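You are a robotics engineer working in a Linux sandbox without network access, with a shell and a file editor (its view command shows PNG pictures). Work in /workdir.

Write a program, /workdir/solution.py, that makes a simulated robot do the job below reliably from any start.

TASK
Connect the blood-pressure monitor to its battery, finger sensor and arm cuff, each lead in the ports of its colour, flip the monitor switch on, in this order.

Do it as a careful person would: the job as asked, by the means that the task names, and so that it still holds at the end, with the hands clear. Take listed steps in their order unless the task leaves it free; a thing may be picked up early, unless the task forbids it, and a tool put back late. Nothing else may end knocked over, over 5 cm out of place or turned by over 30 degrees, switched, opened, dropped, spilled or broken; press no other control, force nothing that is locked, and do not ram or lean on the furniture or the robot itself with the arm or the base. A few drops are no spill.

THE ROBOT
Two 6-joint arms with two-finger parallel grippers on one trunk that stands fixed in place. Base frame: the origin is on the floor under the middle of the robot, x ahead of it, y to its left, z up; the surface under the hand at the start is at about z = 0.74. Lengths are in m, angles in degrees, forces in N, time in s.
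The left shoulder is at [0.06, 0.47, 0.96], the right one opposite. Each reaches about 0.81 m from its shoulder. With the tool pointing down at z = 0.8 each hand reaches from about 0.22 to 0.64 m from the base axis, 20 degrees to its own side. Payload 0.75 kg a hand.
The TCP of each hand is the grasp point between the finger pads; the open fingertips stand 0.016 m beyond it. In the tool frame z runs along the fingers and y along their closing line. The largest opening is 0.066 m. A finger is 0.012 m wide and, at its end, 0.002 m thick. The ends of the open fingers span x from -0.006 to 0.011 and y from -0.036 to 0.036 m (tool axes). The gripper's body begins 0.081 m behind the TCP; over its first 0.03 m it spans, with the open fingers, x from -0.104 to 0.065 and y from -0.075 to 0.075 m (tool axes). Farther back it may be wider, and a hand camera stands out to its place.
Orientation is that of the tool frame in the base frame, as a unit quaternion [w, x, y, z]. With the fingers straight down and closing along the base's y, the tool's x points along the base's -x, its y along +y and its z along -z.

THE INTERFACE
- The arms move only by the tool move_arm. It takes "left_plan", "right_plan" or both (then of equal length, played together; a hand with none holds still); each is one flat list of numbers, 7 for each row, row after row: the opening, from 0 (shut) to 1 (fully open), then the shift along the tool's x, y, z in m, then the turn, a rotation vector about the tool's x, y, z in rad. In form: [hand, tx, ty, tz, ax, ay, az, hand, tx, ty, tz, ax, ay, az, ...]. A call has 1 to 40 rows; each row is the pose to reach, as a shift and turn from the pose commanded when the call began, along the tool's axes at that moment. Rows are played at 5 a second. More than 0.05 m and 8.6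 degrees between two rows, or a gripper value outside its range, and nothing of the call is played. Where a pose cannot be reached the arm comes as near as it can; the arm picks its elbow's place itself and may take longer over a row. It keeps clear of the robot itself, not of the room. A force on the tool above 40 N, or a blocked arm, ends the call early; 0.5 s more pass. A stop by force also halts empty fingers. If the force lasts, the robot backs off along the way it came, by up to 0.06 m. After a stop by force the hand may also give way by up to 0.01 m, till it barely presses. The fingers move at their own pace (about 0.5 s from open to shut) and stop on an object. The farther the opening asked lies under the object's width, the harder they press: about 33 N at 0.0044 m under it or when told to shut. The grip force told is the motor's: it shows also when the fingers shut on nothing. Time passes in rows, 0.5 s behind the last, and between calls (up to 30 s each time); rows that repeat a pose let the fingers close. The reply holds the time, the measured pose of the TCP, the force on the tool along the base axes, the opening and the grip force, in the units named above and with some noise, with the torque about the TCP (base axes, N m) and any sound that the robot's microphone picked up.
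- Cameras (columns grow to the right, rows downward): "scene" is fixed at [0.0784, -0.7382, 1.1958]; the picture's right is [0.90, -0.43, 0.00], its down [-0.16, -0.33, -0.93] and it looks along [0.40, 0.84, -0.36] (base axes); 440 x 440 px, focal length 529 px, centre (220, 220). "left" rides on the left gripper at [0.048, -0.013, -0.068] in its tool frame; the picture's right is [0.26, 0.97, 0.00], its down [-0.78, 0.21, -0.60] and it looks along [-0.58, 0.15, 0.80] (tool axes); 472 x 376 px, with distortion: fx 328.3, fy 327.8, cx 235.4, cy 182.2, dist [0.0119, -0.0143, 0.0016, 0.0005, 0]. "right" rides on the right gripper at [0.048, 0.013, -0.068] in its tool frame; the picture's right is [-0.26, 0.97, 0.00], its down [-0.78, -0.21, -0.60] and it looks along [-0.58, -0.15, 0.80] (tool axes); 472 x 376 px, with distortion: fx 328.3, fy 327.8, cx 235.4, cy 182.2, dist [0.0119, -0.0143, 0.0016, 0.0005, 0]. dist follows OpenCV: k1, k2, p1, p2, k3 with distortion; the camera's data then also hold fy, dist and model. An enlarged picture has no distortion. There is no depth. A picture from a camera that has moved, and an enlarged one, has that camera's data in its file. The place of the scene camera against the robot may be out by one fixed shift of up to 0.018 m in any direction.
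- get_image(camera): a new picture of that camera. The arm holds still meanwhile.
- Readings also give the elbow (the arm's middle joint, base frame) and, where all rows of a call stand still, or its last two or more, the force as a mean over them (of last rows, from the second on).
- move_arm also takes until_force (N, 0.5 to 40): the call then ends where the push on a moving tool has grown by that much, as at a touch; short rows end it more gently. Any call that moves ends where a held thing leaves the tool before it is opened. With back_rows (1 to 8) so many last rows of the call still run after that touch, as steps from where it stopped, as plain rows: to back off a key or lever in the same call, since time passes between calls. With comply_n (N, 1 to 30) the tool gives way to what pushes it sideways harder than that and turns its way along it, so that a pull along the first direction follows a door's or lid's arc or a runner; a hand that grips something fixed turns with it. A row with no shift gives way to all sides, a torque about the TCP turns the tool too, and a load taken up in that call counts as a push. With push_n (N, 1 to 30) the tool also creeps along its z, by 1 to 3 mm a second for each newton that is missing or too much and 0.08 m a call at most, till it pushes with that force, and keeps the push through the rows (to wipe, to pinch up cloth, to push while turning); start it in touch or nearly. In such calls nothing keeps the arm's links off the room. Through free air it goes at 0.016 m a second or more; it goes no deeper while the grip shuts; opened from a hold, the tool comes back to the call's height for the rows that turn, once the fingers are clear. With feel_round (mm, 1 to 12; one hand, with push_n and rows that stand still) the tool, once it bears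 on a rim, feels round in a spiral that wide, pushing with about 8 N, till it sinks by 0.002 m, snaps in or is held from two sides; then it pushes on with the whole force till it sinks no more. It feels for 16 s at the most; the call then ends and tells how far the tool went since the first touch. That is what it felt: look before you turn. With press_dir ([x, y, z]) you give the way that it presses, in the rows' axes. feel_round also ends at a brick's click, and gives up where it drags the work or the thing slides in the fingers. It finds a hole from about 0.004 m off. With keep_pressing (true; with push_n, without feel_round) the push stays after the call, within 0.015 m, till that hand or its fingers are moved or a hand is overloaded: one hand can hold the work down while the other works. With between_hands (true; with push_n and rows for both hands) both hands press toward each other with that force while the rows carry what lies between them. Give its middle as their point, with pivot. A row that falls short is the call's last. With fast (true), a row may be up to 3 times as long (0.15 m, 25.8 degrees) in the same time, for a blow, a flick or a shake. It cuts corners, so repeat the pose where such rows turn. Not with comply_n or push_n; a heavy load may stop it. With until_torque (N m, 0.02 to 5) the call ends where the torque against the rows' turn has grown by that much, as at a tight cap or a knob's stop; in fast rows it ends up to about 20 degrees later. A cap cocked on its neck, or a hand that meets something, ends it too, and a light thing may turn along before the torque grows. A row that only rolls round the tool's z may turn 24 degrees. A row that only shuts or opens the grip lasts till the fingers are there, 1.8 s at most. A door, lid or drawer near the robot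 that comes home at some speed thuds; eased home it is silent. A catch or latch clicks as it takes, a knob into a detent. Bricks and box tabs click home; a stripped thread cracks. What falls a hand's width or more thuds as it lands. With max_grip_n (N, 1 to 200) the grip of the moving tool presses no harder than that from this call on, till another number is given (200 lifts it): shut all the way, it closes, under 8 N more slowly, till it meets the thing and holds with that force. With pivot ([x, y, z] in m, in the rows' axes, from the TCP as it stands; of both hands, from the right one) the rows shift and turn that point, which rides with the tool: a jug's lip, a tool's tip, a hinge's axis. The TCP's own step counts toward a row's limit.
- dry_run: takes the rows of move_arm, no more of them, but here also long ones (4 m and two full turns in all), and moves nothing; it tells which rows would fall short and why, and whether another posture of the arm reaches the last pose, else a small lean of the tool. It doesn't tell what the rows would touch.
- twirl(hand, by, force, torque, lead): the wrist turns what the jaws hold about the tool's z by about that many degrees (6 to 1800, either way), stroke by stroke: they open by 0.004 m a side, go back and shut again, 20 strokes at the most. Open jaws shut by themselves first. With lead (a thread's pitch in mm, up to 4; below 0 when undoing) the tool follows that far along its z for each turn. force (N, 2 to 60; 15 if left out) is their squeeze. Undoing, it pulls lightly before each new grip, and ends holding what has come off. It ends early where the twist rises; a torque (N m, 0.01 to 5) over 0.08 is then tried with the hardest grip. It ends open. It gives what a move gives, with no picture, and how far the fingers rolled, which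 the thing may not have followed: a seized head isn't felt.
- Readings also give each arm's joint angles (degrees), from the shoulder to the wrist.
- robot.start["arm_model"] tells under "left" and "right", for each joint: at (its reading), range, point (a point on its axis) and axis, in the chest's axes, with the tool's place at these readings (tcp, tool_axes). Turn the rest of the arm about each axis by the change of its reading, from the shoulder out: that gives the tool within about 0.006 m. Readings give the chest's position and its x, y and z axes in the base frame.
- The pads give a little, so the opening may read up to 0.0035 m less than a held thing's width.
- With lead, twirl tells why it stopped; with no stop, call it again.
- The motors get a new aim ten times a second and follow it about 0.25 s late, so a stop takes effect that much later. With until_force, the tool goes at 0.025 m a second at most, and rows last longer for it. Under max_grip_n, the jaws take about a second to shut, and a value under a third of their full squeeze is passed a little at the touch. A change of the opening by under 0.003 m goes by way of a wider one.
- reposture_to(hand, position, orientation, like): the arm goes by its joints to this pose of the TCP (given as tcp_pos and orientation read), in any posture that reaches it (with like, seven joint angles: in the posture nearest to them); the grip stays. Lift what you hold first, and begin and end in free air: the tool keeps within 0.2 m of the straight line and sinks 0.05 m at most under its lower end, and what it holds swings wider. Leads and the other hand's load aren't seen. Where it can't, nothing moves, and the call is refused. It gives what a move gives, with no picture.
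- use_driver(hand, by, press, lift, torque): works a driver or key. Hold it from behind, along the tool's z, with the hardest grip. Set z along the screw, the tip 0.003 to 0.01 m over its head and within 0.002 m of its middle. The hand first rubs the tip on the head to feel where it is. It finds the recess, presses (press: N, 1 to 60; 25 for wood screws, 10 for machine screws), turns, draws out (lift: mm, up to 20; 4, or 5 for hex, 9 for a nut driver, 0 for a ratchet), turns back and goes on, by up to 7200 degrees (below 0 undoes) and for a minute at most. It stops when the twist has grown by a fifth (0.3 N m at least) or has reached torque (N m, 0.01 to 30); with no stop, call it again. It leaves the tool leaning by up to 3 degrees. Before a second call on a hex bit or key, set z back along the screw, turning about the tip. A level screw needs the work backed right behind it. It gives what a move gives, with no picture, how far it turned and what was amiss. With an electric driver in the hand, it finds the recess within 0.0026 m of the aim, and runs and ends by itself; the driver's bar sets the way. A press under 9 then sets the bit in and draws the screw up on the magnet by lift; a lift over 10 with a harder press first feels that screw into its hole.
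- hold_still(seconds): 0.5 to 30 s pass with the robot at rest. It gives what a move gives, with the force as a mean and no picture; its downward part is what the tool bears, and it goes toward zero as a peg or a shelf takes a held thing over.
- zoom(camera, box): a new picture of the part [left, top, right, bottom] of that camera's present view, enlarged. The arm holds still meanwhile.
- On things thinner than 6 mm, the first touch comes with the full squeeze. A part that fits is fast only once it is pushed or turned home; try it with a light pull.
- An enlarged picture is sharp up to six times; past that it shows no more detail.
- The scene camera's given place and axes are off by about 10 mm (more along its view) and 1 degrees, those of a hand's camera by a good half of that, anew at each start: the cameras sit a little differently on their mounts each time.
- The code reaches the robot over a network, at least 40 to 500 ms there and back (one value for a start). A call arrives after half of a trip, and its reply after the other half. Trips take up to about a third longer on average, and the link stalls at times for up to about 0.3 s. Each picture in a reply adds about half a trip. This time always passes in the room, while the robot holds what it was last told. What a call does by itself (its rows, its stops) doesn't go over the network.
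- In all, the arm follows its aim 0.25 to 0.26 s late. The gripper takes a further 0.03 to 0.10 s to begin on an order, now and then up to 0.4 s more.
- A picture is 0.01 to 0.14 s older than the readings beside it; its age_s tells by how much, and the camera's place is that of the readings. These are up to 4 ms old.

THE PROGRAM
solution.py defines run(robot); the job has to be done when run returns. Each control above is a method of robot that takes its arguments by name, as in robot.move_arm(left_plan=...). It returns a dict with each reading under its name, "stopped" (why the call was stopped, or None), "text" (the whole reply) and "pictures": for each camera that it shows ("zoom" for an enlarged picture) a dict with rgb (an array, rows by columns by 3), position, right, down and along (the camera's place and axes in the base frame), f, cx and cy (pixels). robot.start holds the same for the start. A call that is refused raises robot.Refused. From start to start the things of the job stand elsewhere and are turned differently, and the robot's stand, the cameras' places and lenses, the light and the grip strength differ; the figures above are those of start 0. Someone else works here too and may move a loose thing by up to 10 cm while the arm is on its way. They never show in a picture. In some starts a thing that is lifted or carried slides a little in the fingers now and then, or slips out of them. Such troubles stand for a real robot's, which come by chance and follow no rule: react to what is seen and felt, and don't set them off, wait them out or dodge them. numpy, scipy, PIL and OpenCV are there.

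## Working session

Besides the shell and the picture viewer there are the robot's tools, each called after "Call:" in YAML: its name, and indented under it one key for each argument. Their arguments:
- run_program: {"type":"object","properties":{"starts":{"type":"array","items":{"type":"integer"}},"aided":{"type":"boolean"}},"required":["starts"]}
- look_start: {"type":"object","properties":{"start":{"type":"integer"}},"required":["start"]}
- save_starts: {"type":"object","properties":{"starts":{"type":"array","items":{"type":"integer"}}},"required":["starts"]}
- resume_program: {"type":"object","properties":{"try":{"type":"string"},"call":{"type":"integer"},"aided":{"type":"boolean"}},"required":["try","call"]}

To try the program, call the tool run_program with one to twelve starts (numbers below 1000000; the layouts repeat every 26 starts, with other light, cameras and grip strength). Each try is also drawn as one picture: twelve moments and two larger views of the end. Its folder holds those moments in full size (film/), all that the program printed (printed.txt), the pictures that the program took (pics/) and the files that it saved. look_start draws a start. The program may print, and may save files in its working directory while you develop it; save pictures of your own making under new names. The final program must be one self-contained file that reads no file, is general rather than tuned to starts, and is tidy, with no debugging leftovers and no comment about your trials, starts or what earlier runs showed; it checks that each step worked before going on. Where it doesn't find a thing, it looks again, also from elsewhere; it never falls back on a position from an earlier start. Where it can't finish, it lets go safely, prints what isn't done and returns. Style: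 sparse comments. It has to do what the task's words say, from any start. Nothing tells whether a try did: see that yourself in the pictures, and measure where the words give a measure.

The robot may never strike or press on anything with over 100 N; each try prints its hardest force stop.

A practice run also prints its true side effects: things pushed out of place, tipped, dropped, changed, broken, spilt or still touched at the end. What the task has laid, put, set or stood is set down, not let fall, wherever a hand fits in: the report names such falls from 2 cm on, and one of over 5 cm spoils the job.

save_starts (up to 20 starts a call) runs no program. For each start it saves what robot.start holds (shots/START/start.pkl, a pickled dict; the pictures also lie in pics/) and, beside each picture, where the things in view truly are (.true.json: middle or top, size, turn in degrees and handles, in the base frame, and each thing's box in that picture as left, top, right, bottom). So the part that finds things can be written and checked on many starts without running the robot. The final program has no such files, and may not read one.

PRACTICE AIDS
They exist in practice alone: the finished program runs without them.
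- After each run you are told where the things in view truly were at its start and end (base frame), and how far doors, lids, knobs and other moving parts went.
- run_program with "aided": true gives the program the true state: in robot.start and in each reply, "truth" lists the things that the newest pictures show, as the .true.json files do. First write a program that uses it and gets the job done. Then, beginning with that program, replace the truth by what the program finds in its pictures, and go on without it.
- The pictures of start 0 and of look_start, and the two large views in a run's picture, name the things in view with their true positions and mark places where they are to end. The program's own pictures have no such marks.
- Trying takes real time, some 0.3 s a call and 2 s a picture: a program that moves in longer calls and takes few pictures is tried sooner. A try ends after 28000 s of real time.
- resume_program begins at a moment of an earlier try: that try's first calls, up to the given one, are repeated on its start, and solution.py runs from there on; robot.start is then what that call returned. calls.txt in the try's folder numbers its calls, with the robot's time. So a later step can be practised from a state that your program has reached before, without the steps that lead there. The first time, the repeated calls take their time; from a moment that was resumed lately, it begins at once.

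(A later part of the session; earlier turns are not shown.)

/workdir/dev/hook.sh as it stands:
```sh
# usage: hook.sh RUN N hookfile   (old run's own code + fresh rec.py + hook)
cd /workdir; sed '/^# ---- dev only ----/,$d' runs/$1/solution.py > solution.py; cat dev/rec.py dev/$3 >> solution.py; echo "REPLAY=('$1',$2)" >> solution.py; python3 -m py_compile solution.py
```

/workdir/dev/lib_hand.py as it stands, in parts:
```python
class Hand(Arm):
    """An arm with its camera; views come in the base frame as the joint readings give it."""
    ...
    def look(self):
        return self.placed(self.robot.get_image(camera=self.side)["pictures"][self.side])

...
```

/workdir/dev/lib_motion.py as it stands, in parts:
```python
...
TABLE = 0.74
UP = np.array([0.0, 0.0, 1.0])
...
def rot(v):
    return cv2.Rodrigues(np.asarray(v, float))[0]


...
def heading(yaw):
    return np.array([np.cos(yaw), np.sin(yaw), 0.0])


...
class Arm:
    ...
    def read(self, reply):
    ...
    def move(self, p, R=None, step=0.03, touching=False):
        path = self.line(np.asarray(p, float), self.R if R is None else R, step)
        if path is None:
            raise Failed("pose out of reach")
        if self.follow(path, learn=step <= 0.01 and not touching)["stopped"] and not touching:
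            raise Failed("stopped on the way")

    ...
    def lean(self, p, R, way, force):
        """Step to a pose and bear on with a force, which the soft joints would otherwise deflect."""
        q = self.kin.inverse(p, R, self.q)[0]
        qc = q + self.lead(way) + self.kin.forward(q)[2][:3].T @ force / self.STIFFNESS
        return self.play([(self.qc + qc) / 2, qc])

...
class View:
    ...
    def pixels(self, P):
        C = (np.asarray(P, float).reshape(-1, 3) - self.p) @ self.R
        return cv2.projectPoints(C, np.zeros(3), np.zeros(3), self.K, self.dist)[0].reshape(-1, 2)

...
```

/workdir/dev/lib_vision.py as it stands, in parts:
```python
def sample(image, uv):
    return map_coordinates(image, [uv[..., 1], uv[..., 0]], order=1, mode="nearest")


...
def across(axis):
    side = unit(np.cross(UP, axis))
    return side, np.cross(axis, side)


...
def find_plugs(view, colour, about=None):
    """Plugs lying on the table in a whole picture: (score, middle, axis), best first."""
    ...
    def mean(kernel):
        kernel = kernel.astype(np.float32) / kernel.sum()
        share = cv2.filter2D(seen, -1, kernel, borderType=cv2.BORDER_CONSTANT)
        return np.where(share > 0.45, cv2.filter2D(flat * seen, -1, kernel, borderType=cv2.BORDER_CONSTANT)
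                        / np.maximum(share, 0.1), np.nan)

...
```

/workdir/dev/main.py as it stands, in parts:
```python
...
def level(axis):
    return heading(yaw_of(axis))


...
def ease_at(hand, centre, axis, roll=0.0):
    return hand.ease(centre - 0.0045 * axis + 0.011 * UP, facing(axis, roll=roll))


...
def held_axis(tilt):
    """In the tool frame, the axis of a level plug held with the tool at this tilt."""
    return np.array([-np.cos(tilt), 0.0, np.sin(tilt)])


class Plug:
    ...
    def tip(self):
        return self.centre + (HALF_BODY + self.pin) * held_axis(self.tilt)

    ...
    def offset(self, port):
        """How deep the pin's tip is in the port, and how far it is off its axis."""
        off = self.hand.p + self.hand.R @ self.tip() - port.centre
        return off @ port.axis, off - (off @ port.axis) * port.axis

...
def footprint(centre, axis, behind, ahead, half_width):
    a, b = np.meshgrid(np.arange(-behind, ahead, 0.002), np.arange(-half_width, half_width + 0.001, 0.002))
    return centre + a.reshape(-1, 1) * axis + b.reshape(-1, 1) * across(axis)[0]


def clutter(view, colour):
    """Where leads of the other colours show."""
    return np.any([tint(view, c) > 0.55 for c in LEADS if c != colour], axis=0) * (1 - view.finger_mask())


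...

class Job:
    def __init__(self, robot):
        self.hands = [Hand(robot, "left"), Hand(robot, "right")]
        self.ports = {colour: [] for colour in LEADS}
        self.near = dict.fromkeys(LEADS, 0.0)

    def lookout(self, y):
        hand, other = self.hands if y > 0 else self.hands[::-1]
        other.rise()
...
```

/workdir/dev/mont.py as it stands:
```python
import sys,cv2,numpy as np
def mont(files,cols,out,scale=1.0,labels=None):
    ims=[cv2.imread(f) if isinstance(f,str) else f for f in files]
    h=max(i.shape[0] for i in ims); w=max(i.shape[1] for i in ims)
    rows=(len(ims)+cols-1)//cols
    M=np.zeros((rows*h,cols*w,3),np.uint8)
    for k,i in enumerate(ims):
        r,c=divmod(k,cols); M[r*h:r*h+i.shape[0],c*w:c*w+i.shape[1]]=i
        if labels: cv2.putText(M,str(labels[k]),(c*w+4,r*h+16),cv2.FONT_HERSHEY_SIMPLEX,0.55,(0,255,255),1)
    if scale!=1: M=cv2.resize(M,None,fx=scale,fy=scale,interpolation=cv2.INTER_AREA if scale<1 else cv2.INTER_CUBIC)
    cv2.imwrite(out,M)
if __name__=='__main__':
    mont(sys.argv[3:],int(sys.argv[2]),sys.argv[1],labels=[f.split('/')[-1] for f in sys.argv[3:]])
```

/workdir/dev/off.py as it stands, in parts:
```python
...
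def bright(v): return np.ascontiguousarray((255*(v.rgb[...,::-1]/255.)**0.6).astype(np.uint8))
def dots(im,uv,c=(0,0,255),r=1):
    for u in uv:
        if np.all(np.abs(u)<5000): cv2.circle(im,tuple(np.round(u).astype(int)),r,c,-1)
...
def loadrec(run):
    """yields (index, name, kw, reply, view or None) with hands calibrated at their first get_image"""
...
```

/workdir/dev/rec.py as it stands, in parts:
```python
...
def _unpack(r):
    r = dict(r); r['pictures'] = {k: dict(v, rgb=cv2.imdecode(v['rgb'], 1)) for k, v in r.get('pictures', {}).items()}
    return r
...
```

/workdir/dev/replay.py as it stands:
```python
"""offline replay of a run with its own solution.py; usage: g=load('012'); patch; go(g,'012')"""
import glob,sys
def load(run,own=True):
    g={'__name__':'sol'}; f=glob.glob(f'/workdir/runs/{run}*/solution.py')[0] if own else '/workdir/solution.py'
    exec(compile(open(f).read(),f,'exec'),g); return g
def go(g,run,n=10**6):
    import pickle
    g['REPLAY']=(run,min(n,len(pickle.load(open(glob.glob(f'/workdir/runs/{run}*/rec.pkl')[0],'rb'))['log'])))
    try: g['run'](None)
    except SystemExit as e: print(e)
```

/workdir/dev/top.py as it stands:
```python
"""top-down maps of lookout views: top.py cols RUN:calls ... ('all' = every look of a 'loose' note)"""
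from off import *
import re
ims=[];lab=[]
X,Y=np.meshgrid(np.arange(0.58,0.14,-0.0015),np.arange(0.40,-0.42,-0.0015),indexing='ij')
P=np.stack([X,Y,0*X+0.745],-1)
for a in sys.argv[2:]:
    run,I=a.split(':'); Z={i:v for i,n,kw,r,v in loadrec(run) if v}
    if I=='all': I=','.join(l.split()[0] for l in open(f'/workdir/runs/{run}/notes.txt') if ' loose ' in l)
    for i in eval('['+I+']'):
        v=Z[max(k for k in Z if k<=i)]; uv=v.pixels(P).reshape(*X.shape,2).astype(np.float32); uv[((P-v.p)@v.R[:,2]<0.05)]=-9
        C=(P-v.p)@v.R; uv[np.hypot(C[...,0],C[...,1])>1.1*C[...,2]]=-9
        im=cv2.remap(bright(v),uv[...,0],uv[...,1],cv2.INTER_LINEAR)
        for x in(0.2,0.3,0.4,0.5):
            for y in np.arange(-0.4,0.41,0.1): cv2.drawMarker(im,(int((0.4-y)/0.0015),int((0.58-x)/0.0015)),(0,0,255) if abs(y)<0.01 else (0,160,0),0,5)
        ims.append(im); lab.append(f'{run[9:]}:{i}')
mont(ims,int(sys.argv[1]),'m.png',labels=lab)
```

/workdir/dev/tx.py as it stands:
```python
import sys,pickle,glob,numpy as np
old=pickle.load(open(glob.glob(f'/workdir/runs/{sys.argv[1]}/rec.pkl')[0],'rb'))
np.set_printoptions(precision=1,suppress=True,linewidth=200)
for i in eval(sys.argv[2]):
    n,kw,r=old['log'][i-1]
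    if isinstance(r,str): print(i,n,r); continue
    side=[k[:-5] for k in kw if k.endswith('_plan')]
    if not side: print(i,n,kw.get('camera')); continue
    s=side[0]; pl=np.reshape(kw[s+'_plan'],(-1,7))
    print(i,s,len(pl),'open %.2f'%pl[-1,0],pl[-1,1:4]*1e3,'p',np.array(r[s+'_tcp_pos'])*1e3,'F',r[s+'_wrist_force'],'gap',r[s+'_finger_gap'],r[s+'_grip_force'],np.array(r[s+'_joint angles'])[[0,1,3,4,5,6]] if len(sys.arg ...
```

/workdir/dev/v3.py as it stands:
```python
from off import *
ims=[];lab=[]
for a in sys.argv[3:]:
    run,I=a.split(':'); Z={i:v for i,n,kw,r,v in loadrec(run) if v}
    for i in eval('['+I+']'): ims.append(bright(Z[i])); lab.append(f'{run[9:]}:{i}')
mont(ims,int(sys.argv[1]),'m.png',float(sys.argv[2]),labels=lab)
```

Call:
resume_program:
  try: "024_start5"
  call: 386
  aided: true

```text
start 5: the program ran to its end; ended at 556 s after 25 calls; force stops 0; side effects: vm blue lead b is still touched; picture: runs/026_start5/film.png
truly, at the start (base frame, m): orange lead middle [0.318, 0.064, 0.744]; orange plug middle [0.454, 0.022, 0.747], turned -119.0 degrees; orange plug middle [0.425, -0.031, 0.747], turned -119.0 degrees; black lead middle [0.296, 0.157, 0.744]; black plug middle [0.417, 0.211, 0.747], turned -78.0 degrees; black plug middle [0.429, 0.154, 0.747], turned -81.0 degrees; blue lead middle [0.298, -0.148, 0.743]; blue plug middle [0.431, -0.169, 0.746], turned -112.0 degrees; blue plug middle [0.408, -0.225, 0.746], turned -112.0 degrees; monitor switch middle [0.57, -0.014, 0.915], turned to -10.0 degrees (shut -10.0, open 10.0); blood-pressure monitor middle [0.6, 0.07, 0.843], turned -90.0 degrees; battery pack middle [0.577, 0.277, 0.808], turned -86.0 degrees; finger sensor middle [0.554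, -0.131, 0.798], turned -95.0 degrees; arm cuff middle [0.584, -0.28, 0.854], turned -88.0 degrees; float dome middle [0.425, 0.46, 0.757], turned 90.0 degrees
truly, at the end (base frame, m): orange lead middle [0.306, 0.084, 0.744]; orange plug middle [0.423, 0.062, 0.748], turned -124.0 degrees; orange plug middle [0.408, -0.064, 0.748], turned -141.0 degrees; black lead middle [0.381, 0.201, 0.759]; black plug middle [0.497, 0.272, 0.784], turned -87.0 degrees; black plug middle [0.52, 0.145, 0.784], turned -90.0 degrees; blue lead middle [0.376, -0.05, 0.762]; blue plug middle [0.524, -0.005, 0.785], turned -89.0 degrees; blue plug middle [0.487, -0.135, 0.785], turned -95.0 degrees; monitor switch middle [0.571, -0.014, 0.915], turned to -10.0 degrees (shut -10.0, open 10.0); finger sensor middle [0.568, -0.139, 0.799], turned -92.0 degrees; arm cuff middle [0.584, -0.28, 0.854], turned -88.0 degrees; blood-pressure monitor middle [0.601, 0.07, 0.843], turned -90.0 degrees; battery pack middle [0.577, 0.277, 0.808], turned -86.0 degrees; control knob middle [0.335, 0.515, 0.749], turned 90.0 degrees; water float middle [0.425, 0.53, 0.752], turned -90.0 degrees
truly, parts that move: monitor switch turns from -10 (shut) to 10 (open) degrees: -10 at the start, -10 to -10 on the way, -10 at the end
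start read 7.0 [0.3 1. ] body [ 0.3 -0.1] tilt 41.8 tool 0.0 [-15.4 -11.9   6.5] [0. 0.] | true 0.784 93 -96.0 (array([ 554., -131.]), -95.0) 
2 read 8.7 [0.6 0.5] body [ 0.6 -1. ] tilt 40.5 tool 0.5 [-8.2 -5.   6.5] [-0.3  0.6] | true 0.784 93 -95.0 (array([ 554., -131.]), -95.0) 
4 read 8.9 [0.6 0.5] body [ 0.5 -1.2] tilt 39.3 tool 1.2 [-13.9  -6.2   7.6] [-0.9  2.1] | true 0.783 94 -95.0 (array([ 554., -131.]), -95.0) 
5 read 8.7 [0.8 0.5] body [ 0.7 -1.7] tilt 37.9 tool 1.8 [-14.6  -4.4   4.8] [-1.4  3.9] | true 0.783 95 -95.0 (array([ 554., -131.]), -95.0) 
6 read 8.8 [0.7 0.4] body [ 0.5 -2.3] tilt 36.1 tool 2.5 [-15.6  -1.9   4.3] [-2.2  4. ] | true 0.783 96 -94.0 (array([ 554., -131.]), -95.0) 
7 read 8.9 [0.8 0.2] body [ 0.6 -2.1] tilt 35.8 tool 3.4 [-16.3  -5.1   3.6] [-2.7  4. ] | true 0.783 95 -94.0 (array([ 554., -131.]), -95.0) 
8 read 8.9 [0.9 0.2] body [ 0.8 -2.6] tilt 34.2 tool 4.3 [-17.6  -5.7   4.6] [-3.3  4. ] | true 0.782 96 -94.0 (array([ 554., -131.]), -95.0) 
look plug slid in the fingers
9 read 9.0 [ 0.9 -0.2] body [ 0.7 -2.7] tilt 34.2 tool 4.8 [-15.3   1.3   2.5] [-4.  4.] | true 0.782 96 -94.0 (array([ 554., -131.]), -95.0) 
look plug slid in the fingers
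10 read 9.1 [ 0.8 -0.4] body [ 0.6 -2.7] tilt 34.2 tool 5.1 [-17.1  -1.3   3.1] [-4.  4.] | true 0.782 96 -94.0 (array([ 554., -131.]), -95.0) 
look plug slid in the fingers
11 read 9.0 [ 0.8 -0.6] body [ 0.6 -2.5] tilt 34.2 tool 6.0 [-20.1  -3.3   3.5] [-4.  4.] | true 0.782 96 -94.0 (array([ 554., -131.]), -95.0) 
look plug slid in the fingers
12 read 9.2 [ 0.8 -0.9] body [ 0.7 -2.3] tilt 34.2 tool 6.9 [-16.1  -4.9  -3.2] [-4.  4.] | true 0.783 96 -94.0 (array([ 555., -131.]), -95.0) 
look plug slid in the fingers
13 read 12.2 [-0.7 -0.6] body [-0.8 -1.8] tilt 34.2 tool 7.4 [-19.   -3.1   3.2] [-4.  4.] | true 0.783 95 -94.0 (array([ 556., -132.]), -94.0) 
14 read 24.6 [-8.5  1.9] body [-8.2  0.7] tilt 33.9 tool 7.9 [-15.5 -12.9   1.1] [-3.2  4. ] | true 0.785 93 -95.0 (array([ 568., -139.]), -91.0)
```

```bash
cd /workdir/dev; cat > h5.py <<'EOF'
def HOOK(n):
    plug, port, way = n['Plug'], n['port'], n['way']; hand = plug.hand
    R0 = hand.R
    side, top = across(port.axis)
    def pitch(): return np.arcsin(hand.R @ held_axis(plug.tilt) @ top)
    def show(tag):
        try: v = plug.look()
        except Failed as e: print('look', e)
        T = {t['name']: t for t in REC.truth}
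        pl = min((t for t in REC.truth if t['name'] == 'blue plug'), key=lambda t: np.linalg.norm(t['centre'] - hand.p)); s = T.get('finger sensor')
        d, a = plug.offset(port)
        print(tag, 'read %.1f' % (d * 1e3), a[1:] * 1e3, 'body', body()[1][1:] * 1e3, 'tilt %.1f' % np.degrees(plug.tilt), 'pitch %.1f' % np.degrees(pitch()), hand.force, '| true', pl['centre'][2], pl['tilt'], pl['yaw'], s and (np.array(s['centre'][:2]) * 1e3, s['yaw']), hand.heard)
    def body():
        b = hand.p + hand.R @ plug.centre - port.centre
        return b @ port.axis, b - (b @ port.axis) * port.axis
    show('start')
    for _ in range(3):
        if abs(pitch() + NOSE) < 0.015: break
        turn, pivot = rot(side * (pitch() + NOSE)), hand.p + hand.R @ (plug.tip() - 0.003 * held_axis(plug.tilt))
        hand.move(pivot + turn @ (hand.p - pivot), turn @ hand.R, step=0.004, touching=True)
        show('raise')
    R, base = hand.R, hand.p
    for force in FORCES:
        hand.lean(base + ((hand.p - base) @ port.axis + 0.001) * port.axis, R, way, force * port.axis - DOWN * UP)
        show(force)
        if 'snap' in hand.heard or plug.offset(port)[0] > 0.022: break
FORCES = [5, 7, 9, 11, 12, 13, 14, 15, 16, 17, 18, 19, 20]
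NOSE, DOWN = 0.04, 4
EOF
sh hook.sh 024_start5 386 h5.py
```

```text
(no output)
```

Call:
resume_program:
  try: "024_start5"
  call: 386
  aided: true

```text
start 5: the program ran to its end; ended at 547 s after 15 calls; force stops 0; side effects: vm blue lead b is still touched; picture: runs/027_start5/film.png
truly, at the start (base frame, m): orange lead middle [0.318, 0.064, 0.744]; orange plug middle [0.454, 0.022, 0.747], turned -119.0 degrees; orange plug middle [0.425, -0.031, 0.747], turned -119.0 degrees; black lead middle [0.296, 0.157, 0.744]; black plug middle [0.417, 0.211, 0.747], turned -78.0 degrees; black plug middle [0.429, 0.154, 0.747], turned -81.0 degrees; blue lead middle [0.298, -0.148, 0.743]; blue plug middle [0.431, -0.169, 0.746], turned -112.0 degrees; blue plug middle [0.408, -0.225, 0.746], turned -112.0 degrees; monitor switch middle [0.57, -0.014, 0.915], turned to -10.0 degrees (shut -10.0, open 10.0); blood-pressure monitor middle [0.6, 0.07, 0.843], turned -90.0 degrees; battery pack middle [0.577, 0.277, 0.808], turned -86.0 degrees; finger sensor middle [0.554, -0.131, 0.798], turned -95.0 degrees; arm cuff middle [0.584, -0.28, 0.854], turned -88.0 degrees; float dome middle [0.425, 0.46, 0.757], turned 90.0 degrees
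truly, at the end (base frame, m): orange lead middle [0.306, 0.084, 0.744]; orange plug middle [0.423, 0.062, 0.748], turned -124.0 degrees; orange plug middle [0.408, -0.064, 0.748], turned -141.0 degrees; black lead middle [0.381, 0.201, 0.759]; black plug middle [0.497, 0.272, 0.784], turned -87.0 degrees; black plug middle [0.52, 0.145, 0.784], turned -90.0 degrees; blue lead middle [0.372, -0.043, 0.763]; blue plug middle [0.524, -0.005, 0.785], turned -89.0 degrees; blue plug middle [0.477, -0.124, 0.785], turned -95.0 degrees; monitor switch middle [0.571, -0.014, 0.915], turned to -10.0 degrees (shut -10.0, open 10.0); finger sensor middle [0.554, -0.131, 0.798], turned -95.0 degrees; arm cuff middle [0.584, -0.28, 0.854], turned -88.0 degrees; blood-pressure monitor middle [0.601, 0.07, 0.843], turned -90.0 degrees; battery pack middle [0.577, 0.277, 0.808], turned -86.0 degrees; control knob middle [0.335, 0.515, 0.749], turned 90.0 degrees; water float middle [0.425, 0.53, 0.752], turned -90.0 degrees
truly, parts that move: monitor switch turns from -10 (shut) to 10 (open) degrees: -10 at the start, -10 to -10 on the way, -10 at the end
start read 7.1 [0.3 1. ] body [ 0.3 -0.1] tilt 41.8 pitch 2.4 [-15.4 -11.9   6.5] | true 0.784 92 -96.0 (array([ 554., -131.]), -95.0) 
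raise read 8.2 [1.  0.7] body [0.9 1.7] tilt 41.6 pitch -1.9 [  1.4   2.6 -10.4] | true 0.786 88 -96.0 (array([ 554., -131.]), -95.0) 
5 read 8.3 [1.1 0.4] body [1.  0.7] tilt 40.0 pitch -0.5 [-17.4 -14.6   9.5] | true 0.785 90 -95.0 (array([ 554., -131.]), -95.0) 
7 read 8.5 [0.9 0.2] body [0.9 0.5] tilt 40.0 pitch -0.6 [-16.4  -9.1   9.3] | true 0.785 90 -95.0 (array([ 554., -131.]), -95.0) 
9 read 9.0 [1.  0.3] body [0.8 0.5] tilt 39.9 pitch -0.4 [-20.8 -12.2   9.4] | true 0.785 90 -95.0 (array([ 554., -131.]), -95.0) 
11 read 10.3 [0.9 0.4] body [0.8 0.4] tilt 39.7 pitch -0.0 [-17.2  -9.    9.1] | true 0.785 90 -95.0 (array([ 554., -131.]), -95.0) 
12 read 11.5 [1.  0.3] body [0.9 0.3] tilt 39.7 pitch -0.0 [-19.7  -9.    9.1] | true 0.785 90 -95.0 (array([ 554., -131.]), -95.0) 
13 read 13.2 [0.9 0.3] body [0.7 0.3] tilt 39.7 pitch -0.0 [-19.4  -7.    7.4] | true 0.785 90 -95.0 (array([ 554., -131.]), -95.0) heard: snap
```

```bash
cd /workdir/dev
cat > cv.py <<'EOF'
from off import *
import re
src=open('main.py').read(); exec(src[:src.index('class Job')])
def note(*a): pass
ims=[];lab=[]
for run in sys.argv[1:]:
    N=open(f'/workdir/runs/{run}/notes.txt').read().split('\n'); Z={i:v for i,n,kw,r,v in loadrec(run) if v}
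    for k,l in enumerate(N):
        w=l.split()
        if len(w)>2 and w[1]=='cover' and float(w[2])>=0.05:
            i=int(w[0]); col=N[k-1].split()[2]; v=Z[max(j for j in Z if j<=i)]
            for s,c,a in find_plugs(v,col)[:2]:
                c=np.r_[c[:2],TABLE+.007]; a=level(a); sp=footprint(c,a,0.024,0.012,0.016); m=clutter(v,col); cov=(sample(m,v.pixels(sp))>.5).mean()
                if cov<0.05: continue
                im=bright(v); u=v.pixels(c)[0].astype(int); im2=im.copy(); im2[m>0.5]=(255,0,255); dots(im2,v.pixels(sp)[::3],(0,255,0),0)
                cr=lambda x:cv2.resize(cv2.copyMakeBorder(x,50,50,50,50,0)[u[1]:u[1]+100,u[0]:u[0]+100],None,fx=1.5,fy=1.5,interpolation=cv2.INTER_NEAREST)
                ims.append(np.hstack([cr(im),cr(im2)])); lab.append(f'{run[9:]}:{i} {cov:.2f}')
mont(ims,5,'m.png',labels=lab)
EOF
python3 cv.py 024_start0 024_start11 024_start20 024_start14 024_start23 024_start5
python3 - <<'EOF'
import pickle
for s in (0,11,20,23,5,14):
    log=pickle.load(open(f'/workdir/runs/024_start{s}/rec.pkl','rb'))['log']
    print(s,[(i+1,l[7:30]) for i,(n,kw,r) in enumerate(log) if not isinstance(r,str) for l in r['text'].split('\n') if l.startswith('heard')])
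EOF
cat > q2.py <<'EOF'
from replay import *
import traceback,sys
g=load('024_start5'); on=g['note']
def note(*a):
    if a[0]=='FAILED' and 'reach' in str(a[-1]): print(traceback.format_exc()[-700:]); raise SystemExit
g['note']=note
go(g,'024_start5',775)
EOF
time python3 q2.py
```

```text
0 [(127, 'snap'), (193, 'snap'), (263, 'snap'), (361, 'snap'), (484, 'snap'), (555, 'snap')]
11 [(71, 'snap'), (132, 'snap'), (249, 'snap'), (340, 'snap'), (460, 'snap'), (526, 'snap'), (545, 'click')]
20 [(68, 'snap'), (125, 'snap'), (246, 'snap'), (345, 'snap'), (408, 'snap'), (501, 'snap'), (539, 'click')]
23 [(70, 'snap'), (135, 'snap'), (256, 'snap'), (323, 'snap'), (385, 'snap'), (458, 'snap')]
5 [(98, 'snap'), (155, 'snap'), (331, 'snap'), (619, 'snap'), (735, 'snap')]
14 [(69, 'snap'), (132, 'snap'), (267, 'snap'), (343, 'snap'), (454, 'snap'), (515, 'pop')]
empt % 3 < 2)
    ~~~~~~~~~~~~~~~~^^^^^^^^^^^^^^^^^^^^^^^^^^^^^^^^^^^^
  File "/workdir/runs/024_start5/solution.py", line 1233, in connect_end
    plug = pick(hand, colour, centre, axis, side)
  File "/workdir/runs/024_start5/solution.py", line 1024, in pick
    centre, axis = sight(hand, colour, centre, axis, side)
                   ~~~~~^^^^^^^^^^^^^^^^^^^^^^^^^^^^^^^^^^
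  File "/workdir/runs/024_start5/solution.py", line 1007, in sight
    hand.move(aim - 0.078 * axis + 0.062 * UP, facing(axis))
    ~~~~~~~~~^^^^^^^^^^^^^^^^^^^^^^^^^^^^^^^^^^^^^^^^^^^^^^^
  File "/workdir/runs/024_start5/solution.py", line 168, in move
    raise Failed("pose out of reach")
sol.Failed: pose out of reach

real	0m48.004s
user	0m47.526s
sys	0m0.285s
```

View /workdir/dev/m.png

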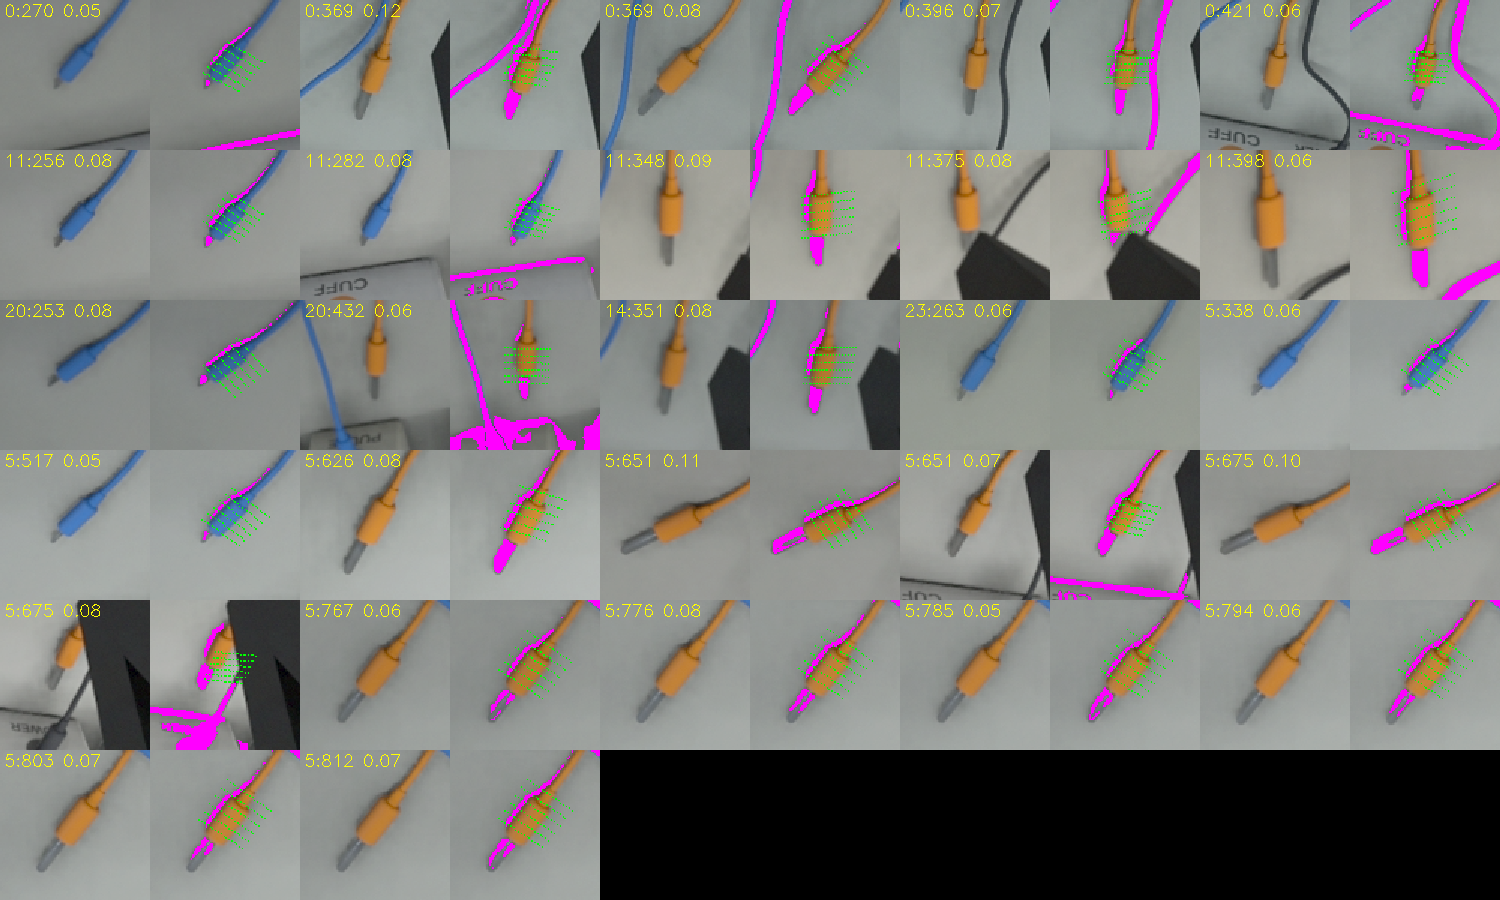

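```bash
cd /workdir/dev; cat r4.py; cat > r5.py <<'EOF'
from off import *
src=open('main.py').read(); exec(src[:src.index('class Job')])
class R: pass
rb=R(); rb.start=_unpack(pickle.load(open('/workdir/runs/024_start5/rec.pkl','rb'))['start'])
h=Hand(rb,'right')
Y=[-70,-60,-50,-40,-30,-15,0,15,30,45,60]
print('x    y   ',*['%5d'%y for y in Y])
for x in(0.34,0.38,0.42,0.46):
    for y in(0.12,0.08,0.04,0,-0.04,-0.07,-0.10,-0.13,-0.2,-0.3):
        print('%.2f %5.2f'%(x,y),*['%5.2f'%ease_at(h,np.array([x,y,0.747]),heading(np.radians(a))) for a in Y])
    print()
EOF
python3 r5.py; for s in 0 11 20 23 14; do echo $s; grep -E " (loose|move|stow|FAILED|CROSSED)" ../runs/024_start$s/notes.txt | grep -v -E "loose (black|blue)" | cut -c1-110|head -24; done
```

```text
import pickle,numpy as np
g={}; exec(open('/workdir/solution.py').read(),g); globals().update(g)
class R: pass
rb=R(); rb.start=pickle.load(open('/workdir/shots/0/start.pkl','rb'))
h=Hand(rb,'right')
for x in(0.34,0.37,0.40,0.43,0.46):
    print('x',x,'   y=',*[f'{y:5.2f}' for y in np.arange(-0.12,0.13,0.03)])
    for yaw in(-45,-30,-15,0,15,30,45):
        print('   yaw',f'{yaw:4d}',*[f'{ease_at(h,np.array([x,y,0.747]),heading(np.radians(yaw))):5.2f}' for y in np.arange(-0.12,0.13,0.03)])
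0
 15 loose orange 0.09 ([476, 120, 747], -16) ([454, 60, 747], -17)
 15 stow [410.   87.8] [410.  -48.6]
 17 loose -1 [410.  -43.8] ([450, 63, 747], -15) ([482, 129, 747], -13)
 30 move left [410.  -43.8 747. ] -14 [-12.3 -23.7   1.4]
 42 loose -1 [410.  -44.8] ([399, -50, 747], -35)
 45 loose 1 [410.   87.3] ([481, 122, 747], 0)
 59 move left [410.   87.3 747. ] 0 [-17.2 -25.7   1.8]
 70 loose 1 [410.   88.4] ([402, 81, 747], -1)
200 loose orange 0.02 ([426, 85, 747], 5) ([406, -44, 747], -27)
200 stow [410.   93.2] [410.  -44.2]
202 loose 1 [410.   88.3] ([429, 82, 747], 3)
205 loose -1 [410.  -44.3] ([395, -46, 747], -26) ([412, 84, 747], 5)
369 loose orange 0.02 ([427, 85, 747], 4) ([405, -44, 747], -26)
369 CROSSED [1.8 9.8 0. ]
383 move left [436.4 134.6 747. ] 0 [-10.  -26.4   2.3]
394 loose orange 0.02 ([406, -45, 747], -26)
396 loose orange 0.07 ([440, 135, 747], 13) ([406, -45, 747], -28)
396 CROSSED [ 8.7 -4.9  0. ]
410 move left [484.1 111.  747. ] 14 [-12.2 -29.4   2.4]
421 loose orange 0.04 ([484, 105, 747], 10) ([407, -45, 747], -27)
492 loose orange -0.05 ([394, -47, 747], -24)
572 FAILED switch switch not clear
584 FAILED switch switch not clear
596 FAILED switch switch not clear
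11
 15 loose orange 0.01 ([406, 44, 747], 19) ([426, -15, 747], 18)
 15 stow [410.   84.3] [410.  -56.2]
139 loose orange 0.01 ([405, 44, 747], 19) ([426, -16, 747], 18)
139 stow [410.   77.8] [410.  -59.6]
142 loose -1 [410.  -57.8] ([439, -13, 747], 18) ([418, 45, 747], 19)
155 move right [410.  -57.8 747. ] 0 [-15.3   5.7   2.6]
166 loose -1 [410.  -56.8] ([406, -58, 747], 2) ([423, 46, 747], 19)
169 loose 1 [410.  76.] ([404, 40, 747], 19)
182 move right [380.  76. 747.] 14 [0.2 7.6 4.9]
194 loose 1 [410.   74.8] ([376, 76, 747], 22)
256 CROSSED [8.2 5.7 0. ]
271 move right [ 475.7 -228.7  747. ] 0 [-8.6  6.4  1.7]
348 loose orange 0.01 ([377, 81, 747], 22) ([393, -63, 747], 3)
348 CROSSED [-4.7  8.8  0. ]
364 move left [384.6 125.3 747. ] 0 [ 1.1  8.7 -2. ]
375 loose orange 0.01 ([383, 127, 747], 32) ([393, -63, 747], 5)
375 CROSSED [-9.9 -1.3  0. ]
387 move left [303.5 121.5 747. ] -14 [ 1.   3.  -2.3]
398 loose orange 0.03 ([298, 110, 747], 32) ([392, -64, 747], 4)
468 loose orange -0.06 ([416, -97, 747], -18)
20
 14 loose orange -0.02 ([386, 5, 747], 26) ([414, -49, 747], 25)
 14 stow [410.  39.] [410.  -97.3]
133 loose orange -0.02 ([386, 5, 747], 26) ([414, -49, 747], 25)
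133 stow [410.   44.5] [410.  -91.9]
135 loose -1 [410.  -91.1] ([419, -49, 747], 25) ([392, 6, 747], 26)
147 move right [410.  -91.1 747. ] 0 [21.5 -1.9 -2.4]
158 loose -1 [410.  -89.4] ([415, -86, 747], 11) ([395, 8, 747], 27)
161 loose 1 [410.   56.3] ([400, 7, 747], 29) ([427, -84, 747], 14)
174 move right [410.   56.3 747. ] 14 [ 7.7 -7.1 -2.8]
186 loose 1 [410.  55.] ([414, 55, 747], 31)
253 CROSSED [9.4 3.4 0. ]
265 move right [ 437.3 -264.2  747. ] 0 [12.8 -5.4 -6. ]
352 loose orange -0.02 ([403, 53, 747], 28) ([409, -87, 747], 12)
416 loose orange -0.09 ([427, -129, 747], -1)
427 FAILED orange plug not clear
432 loose orange -0.13 ([437, -133, 747], -17)
23
 14 loose orange -0.09 ([456, -63, 747], -12) ([442, -123, 747], -12)
 14 stow [410.   58.9] [410. -78.]
143 loose orange -0.09 ([456, -63, 747], -12) ([442, -123, 747], -13)
143 stow [410.   61.2] [410.  -74.5]
145 loose 1 [410.   56.4] ([448, -65, 747], -13) ([440, -130, 747], -16)
157 move right [410.   56.4 747. ] 29 [-8.4 28.1  3.3]
169 loose 1 [410.   90.5] ([419, 95, 747], 30)
172 loose -1 [410.  -74.2] ([442, -123, 747], -12)
186 move right [410.  -74.2 747. ] 0 [-11.1  28.1   3. ]
197 loose -1 [410.  -75.3] ([413, -66, 747], 0)
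331 loose orange 0.01 ([419, 96, 747], 31) ([417, -42, 747], 4)
393 loose orange -0.04 ([411, -110, 747], -19)
475 FAILED switch switch not clear
487 FAILED switch switch not clear
499 FAILED switch switch not clear
511 FAILED switch switch not clear
14
 16 loose orange 0.03 ([412, 62, 747], 35) ([448, 11, 747], 34)
 16 stow [410. 104.] [410.  -34.3]
139 loose orange 0.04 ([411, 61, 747], 35) ([449, 11, 747], 35)
139 stow [410.   99.4] [410.  -38.6]
142 loose -1 [410.  -43.8] ([466, 2, 747], 34) ([433, 50, 747], 36)
159 move right [410.  -43.8 747. ] 0 [-44.9  11.6   2. ]
170 loose -1 [410. -41.] ([407, -53, 747], 2) ([425, 46, 747], 24)
173 loose 1 [410.   96.3] ([406, 55, 747], 21)
189 move left [410.   96.3 747. ] 0 [ -2.1 -17.6  -1.2]
200 loose 1 [410.   94.8] ([411, 95, 747], 13)
351 loose orange 0.02 ([409, 99, 747], 14) ([383, -43, 747], -4)
351 CROSSED [-0.5 10.   0. ]
366 move left [406.9 149.8 747. ] 0 [ -2.9 -23.7  -1.2]
377 loose orange 0.03 ([383, -43, 747], -5)
379 loose orange 0.08 ([408, 147, 747], 22)
382 loose orange -0.02 ([409, -53, 747], -5)
385 loose orange 0.26
387 loose orange 0.08 ([408, 147, 747], 22)
390 loose orange -0.08 ([406, -53, 747], -2)
392 loose orange -0.26 ([384, -60, 747], 3)
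462 loose orange -0.04
465 loose orange 0.01
468 loose orange -0.09
471 loose orange 0.26Traceback (most recent call last):
  File "/workdir/dev/r5.py", line 4, in <module>
    rb=R(); rb.start=_unpack(pickle.load(open('/workdir/runs/024_start5/rec.pkl','rb'))['start'])
                     ^^^^^^^
NameError: name '_unpack' is not defined
```

```bash
cd /workdir/dev; sed -i 's/^from off import \*/from off import *\nfrom off import _unpack/' r5.py; python3 r5.py; python3 top.py 3 024_start14:139,200,351,377,379,382,462,465,468 024_start23:331,393 024_start20:416
```

```text
x    y      -70   -60   -50   -40   -30   -15     0    15    30    45    60
0.34  0.12  0.00  0.00  0.00  0.00  0.00  0.00  0.00  0.00  1.12  1.26  1.33
0.34  0.08  0.00  0.00  0.00  0.00  0.00  0.00  0.89  1.18  1.37  1.48  0.00
0.34  0.04  0.00  0.00  0.00  0.00  0.00  0.90  1.20  1.42  1.58  1.67  1.71
0.34  0.00  0.00  0.00  0.00  0.00  0.91  1.21  1.44  1.62  1.76  1.84  1.87
0.34 -0.04  0.00  0.00  0.00  1.03  1.21  1.44  1.64  1.80  1.92  2.00  2.01
0.34 -0.07  0.00  0.90  1.08  1.24  1.39  1.60  1.78  1.93  2.04  2.10  2.11
0.34 -0.10  0.98  1.13  1.27  1.41  1.55  1.74  1.90  2.04  2.15  2.20  2.20
0.34 -0.13  1.19  1.31  1.44  1.57  1.69  1.86  2.02  2.15  2.25  2.29  2.29
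0.34 -0.20  1.55  1.66  1.76  1.87  1.98  2.13  2.27  2.39  2.46  2.48  2.45
0.34 -0.30  1.95  2.04  2.13  2.23  2.32  2.46  2.58  2.66  2.69  2.67  2.59

0.38  0.12  0.00  0.00  0.00  0.00  0.00  0.00  0.00  0.00  1.02  1.16  1.21
0.38  0.08  0.00  0.00  0.00  0.00  0.00  0.00  0.00  1.09  1.28  1.39  0.00
0.38  0.04  0.00  0.00  0.00  0.00  0.00  0.00  1.12  1.34  1.50  1.59  1.61
0.38  0.00  0.00  0.00  0.00  0.00  0.00  1.12  1.37  1.55  1.68  1.76  1.77
0.38 -0.04  0.00  0.00  0.00  0.92  1.12  1.37  1.57  1.73  1.85  1.91  1.91
0.38 -0.07  0.00  0.00  0.95  1.14  1.31  1.53  1.71  1.86  1.96  2.01  2.01
0.38 -0.10  0.00  1.00  1.17  1.32  1.47  1.67  1.84  1.97  2.06  2.11  2.10
0.38 -0.13  1.05  1.20  1.34  1.48  1.61  1.79  1.95  2.08  2.16  2.20  2.18
0.38 -0.20  1.44  1.56  1.67  1.79  1.90  2.06  2.20  2.30  2.36  2.37  2.33
0.38 -0.30  1.84  1.94  2.04  2.14  2.24  2.37  2.48  2.56  2.58  2.54  2.46

0.42  0.12  0.00  0.00  0.00  0.00  0.00  0.00  0.00  0.00  0.88  1.03  0.00
0.42  0.08  0.00  0.00  0.00  0.00  0.00  0.00  0.00  0.97  1.17  1.28  0.00
0.42  0.04  0.00  0.00  0.00  0.00  0.00  0.00  1.01  1.25  1.40  1.48  1.49
0.42  0.00  0.00  0.00  0.00  0.00  0.00  1.01  1.27  1.46  1.59  1.65  1.65
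0.42 -0.04  0.00  0.00  0.00  0.00  1.00  1.27  1.48  1.65  1.75  1.80  1.79
0.42 -0.07  0.00  0.00  0.00  1.01  1.20  1.43  1.62  1.77  1.87  1.91  1.89
0.42 -0.10  0.00  0.00  1.03  1.21  1.37  1.58  1.75  1.88  1.97  2.00  1.97
0.42 -0.13  0.87  1.05  1.22  1.38  1.52  1.71  1.87  1.99  2.06  2.09  2.05
0.42 -0.20  1.30  1.44  1.56  1.69  1.81  1.97  2.11  2.20  2.26  2.25  2.20
0.42 -0.30  1.71  1.82  1.93  2.03  2.14  2.27  2.38  2.44  2.45  2.40  2.31

0.46  0.12  0.00  0.00  0.00  0.00  0.00  0.00  0.00  0.00  0.00  0.00  0.00
0.46  0.08  0.00  0.00  0.00  0.00  0.00  0.00  0.00  0.00  1.03  1.14  1.14
0.46  0.04  0.00  0.00  0.00  0.00  0.00  0.00  0.00  1.12  1.28  1.35  1.35
0.46  0.00  0.00  0.00  0.00  0.00  0.00  0.00  1.15  1.35  1.47  1.53  1.52
0.46 -0.04  0.00  0.00  0.00  0.00  0.00  1.15  1.38  1.54  1.64  1.68  1.66
0.46 -0.07  0.00  0.00  0.00  0.00  1.06  1.32  1.52  1.66  1.75  1.78  1.75
0.46 -0.10  0.00  0.00  0.00  1.07  1.25  1.47  1.65  1.78  1.86  1.88  1.84
0.46 -0.13  0.00  0.00  1.07  1.24  1.40  1.60  1.76  1.88  1.95  1.96  1.91
0.46 -0.20  1.13  1.29  1.44  1.57  1.70  1.86  2.00  2.09  2.13  2.12  2.05
0.46 -0.30  1.56  1.68  1.80  1.91  2.02  2.15  2.26  2.31  2.31  2.26  2.16
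```

View /workdir/dev/m.png

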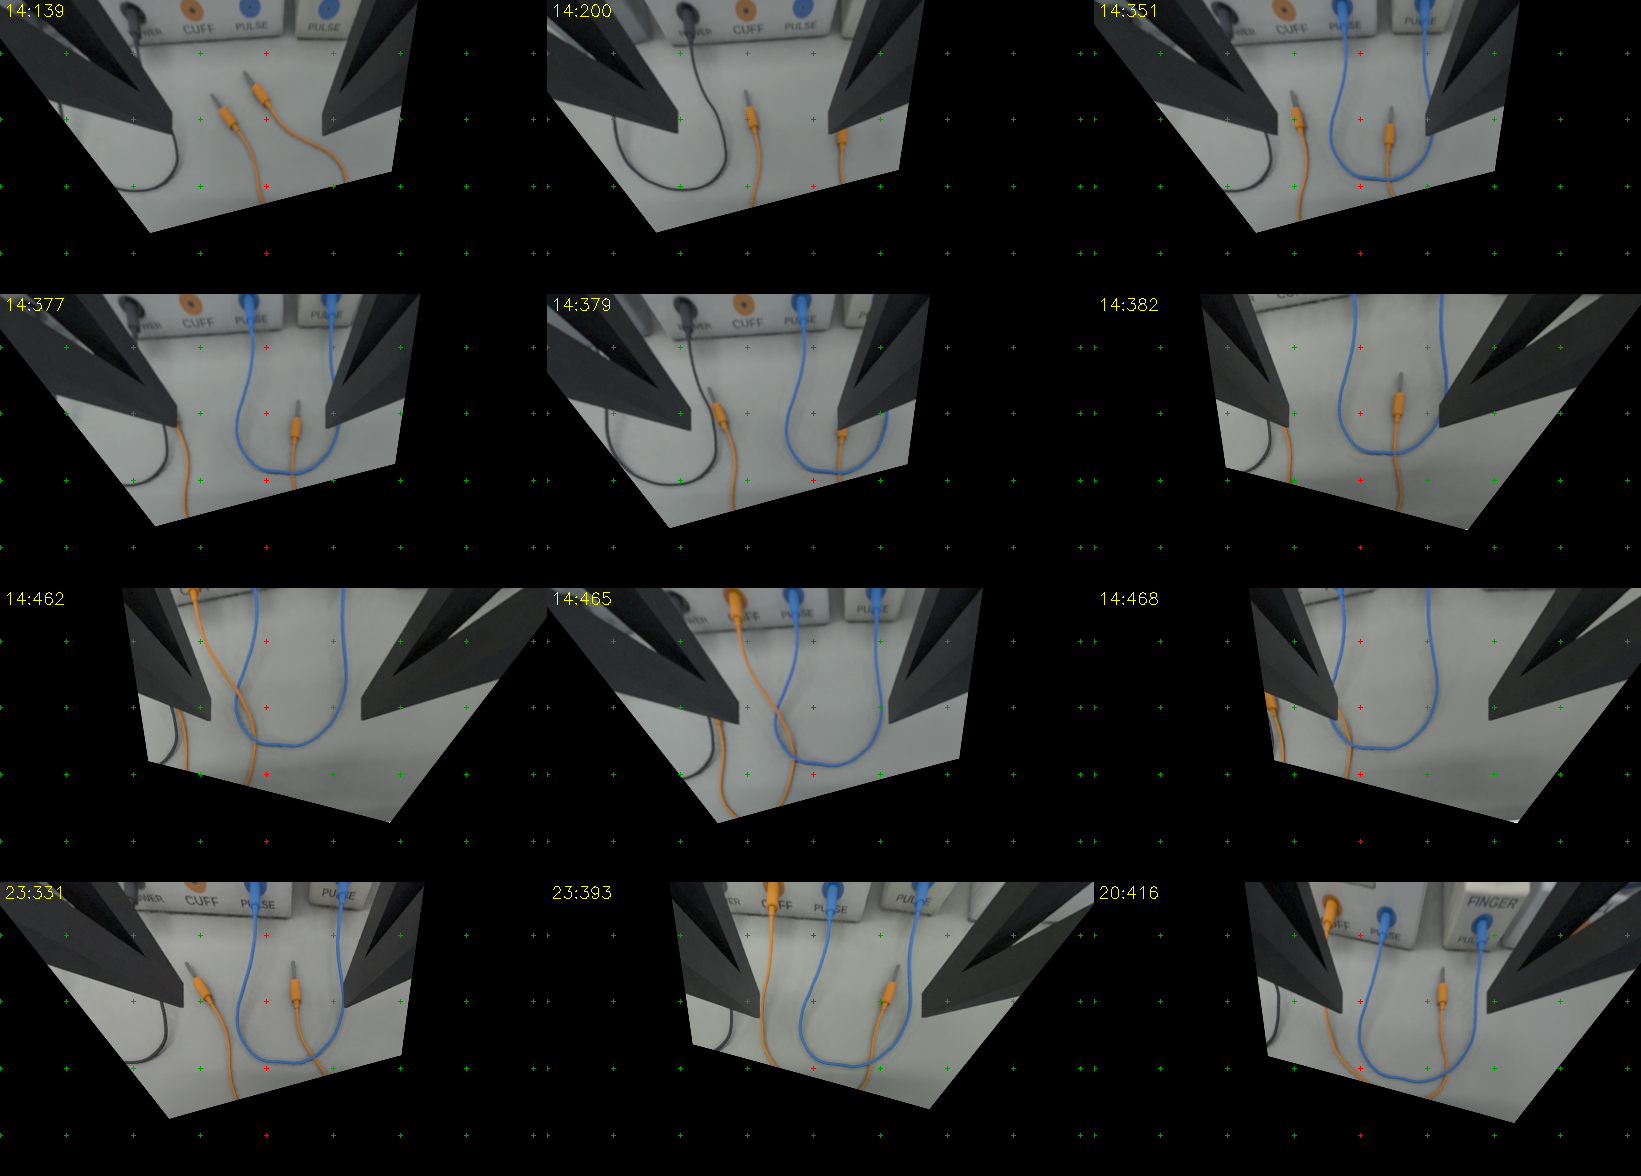

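```bash
cd /workdir/dev; for s in 11 20; do grep -E "rocker|press" ../runs/024_start$s/notes.txt | cut -c1-150; done; python3 tx.py 024_start20 "range(511,528)" 1| cut -c1-200; python3 v3.py 4 0.8 024_start20:$(grep rocker ../runs/024_start20/notes.txt | awk '{print $1}' | paste -sd,) 024_start11:$(grep rocker ../runs/024_start11/notes.txt | awk '{print $1}' | paste -sd,)
```

```text
537 rocker (array([569.3,   0.7, 916.9]), array([  3. , -10.4,  56.3]), np.float64(-0.006910599216254692))
541 rocker None
542   press -0.009 [-1.2 -1.   6.6] [0.5 0.3 5.8] 
543   press -0.006 [-0.6 -0.4  3.5] [4.1 4.2 6.6] 
544   press -0.003 [1.3 0.6 5.1] [-11.7  -9.6   1.2] 
545   press 0.0 [-0.  -0.4  0.8] [-6.5 -6.   5.4] heard: click
549 rocker (array([568.2,  -3. , 917.8]), array([ 0.3,  9.1, 56.6]), np.float64(-0.0099046828160471))
511 rocker (array([556.4, -33.7, 915.2]), array([-4.6, -5.4, 56.9]), np.float64(-0.007292652181559276))
514 rocker (array([557.3, -32.7, 916.8]), array([-4.3, -4.7, 56.9]), np.float64(-0.006974270873893934))
515   press -0.009 [-2.   0.5  5. ] [2.7 2.5 6.2] 
516   press -0.006 [1.2 0.6 6.6] [-10.5  -8.2   1.5] 
517   press -0.003 [-1.4  0.   2.9] [16.7 15.7 -2. ] 
518   press 0.0 [0.6 0.5 2.7] [-12.4 -12.2   1.7] 
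519   press 0.003 [0.2 2.3 2.3] [ 5.3  4.5 10.3] 
520   press 0.006 [0.1 3.9 2.1] [10.3 10.1 11.6] 
521   press 0.009 [0.8 2.8 1.9] [ 1.9  2.2 10.5] 
522   press 0.012 [1.2 4.5 1.9] [ 1.8  3.6 13.1] 
523   press 0.015 [0.2 5.  2.1] [-7.8 -4.6  9. ] 
527 rocker (array([555.5, -32.9, 915.5]), array([-4.5, -5.5, 56.9]), np.float64(-0.007387824049905691))
532 rocker (array([556. , -33.2, 915.2]), array([-4.7, -5.3, 56.9]), np.float64(-0.007362637794715645))
535 rocker (array([557.5, -32.6, 916.6]), array([-4. , -4.9, 57. ]), np.float64(-0.00722523173581227))
536   press -0.009 [-0.6 -0.8  5.3] [1.7 1.7 6.6] 
537   press -0.006 [-0.6 -1.   4.2] [6.5 4.8 4. ] 
538   press -0.003 [0.4 0.4 4.8] [-13.8 -11.7   1.1] 
539   press 0.0 [-0.4  0.8  1.7] [10.6  7.4 11.1] heard: click
543 rocker (array([554.9, -35.3, 915. ]), array([-5.9, 13.9, 55.3]), np.float64(-0.010638762003155066))
511 zoom right
512 right 3 open 0.00 [0. 0. 0.] p [530.9 -55.2 968.1] F [-8.9, -8.3, -0.3] gap 0.0 16.5 [41.4 29.1 77.2 -0.4 28.6  0.6]  
513 right 4 open 0.00 [-3.8 -8.2 24.4] p [551.3 -46.9 953.2] F [-16.5, -12.9, -2.8] gap 0.0 16.9 [40.5 34.2 71.3  1.6 29.4 -2.3]  
514 zoom right
515 right 3 open 0.00 [14.9  2.8 11.6] p [550.2 -45.7 939.7] F [2.7, 2.5, 6.2] gap 0.0 15.9 [40.5 35.2 72.   2.7 28.3 -3.4]  
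516 right 1 open 0.00 [-9.5 -1.2 -1.5] p [553.2 -45.5 941.3] F [-10.5, -8.2, 1.5] gap 0.0 17.0 [40.5 35.5 71.5  1.6 28.1 -2.5]  
517 right 1 open 0.00 [ -6.3   1.9 -13.2] p [550.7 -46.2 937.6] F [16.7, 15.7, -2.0] gap 0.0 16.2 [40.5 35.2 72.7  2.4 27.2 -3. ]  
518 right 1 open 0.00 [10.9 -0.9 17.2] p [552.6 -45.7 937.4] F [-12.4, -12.2, 1.7] gap 0.0 16.7 [40.5 35.4 72.5  2.  26.8 -2.8]  
519 right 2 open 0.00 [14.  -0.2  5.3] p [552.  -43.9 937. ] F [5.3, 4.5, 10.3] gap 0.0 16.1 [40.7 35.5 72.6  1.1 26.2 -2. ]  
520 right 3 open 0.00 [ 2.1 -2.5  2.1] p [551.9 -42.6 936.7] F [10.3, 10.1, 11.6] gap 0.0 16.6 [40.7 35.5 73.   2.2 25.3 -2.7]  
521 right 3 open 0.00 [ 5.3 -1.4  2.1] p [552.5 -43.6 936.5] F [1.9, 2.2, 10.5] gap 0.0 16.0 [40.8 35.5 73.   1.  25.3 -1.6]  
522 right 4 open 0.00 [-0.5  1.4  2.1] p [552.8 -42.1 936.4] F [1.8, 3.6, 13.1] gap 0.0 16.3 [40.7 35.5 73.5  1.7 24.  -2.3]  
523 right 5 open 0.00 [1.7 0.1 1.4] p [551.9 -41.6 936.6] F [-7.8, -4.6, 9.0] gap 0.0 16.7 [40.7 35.5 73.4  2.6 24.3 -3.3]  
524 right 4 open 0.00 [-62.1   7.9 -55. ] p [549.9 -38.3 966.1] F [0.0, -0.2, -8.4] gap 0.0 16.1 [41.3 34.6 68.   0.4 32.6 -1.1]  
525 right 3 open 1.00 [0. 0. 0.] p [550.  -38.1 968.2] F [0.5, -0.5, -8.2] gap 0.0658 0.0 [41.4 34.5 67.8  0.  32.9 -0.7]  
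526 right 3 open 1.00 [ 18.6  -0.9 -21.1] p [529.9 -54.8 973.8] F [16.0, 16.0, 0.9] gap 0.0658 0.1 [41.3 29.  75.9  0.9 30.8 -1.3]  
527 zoom right
```

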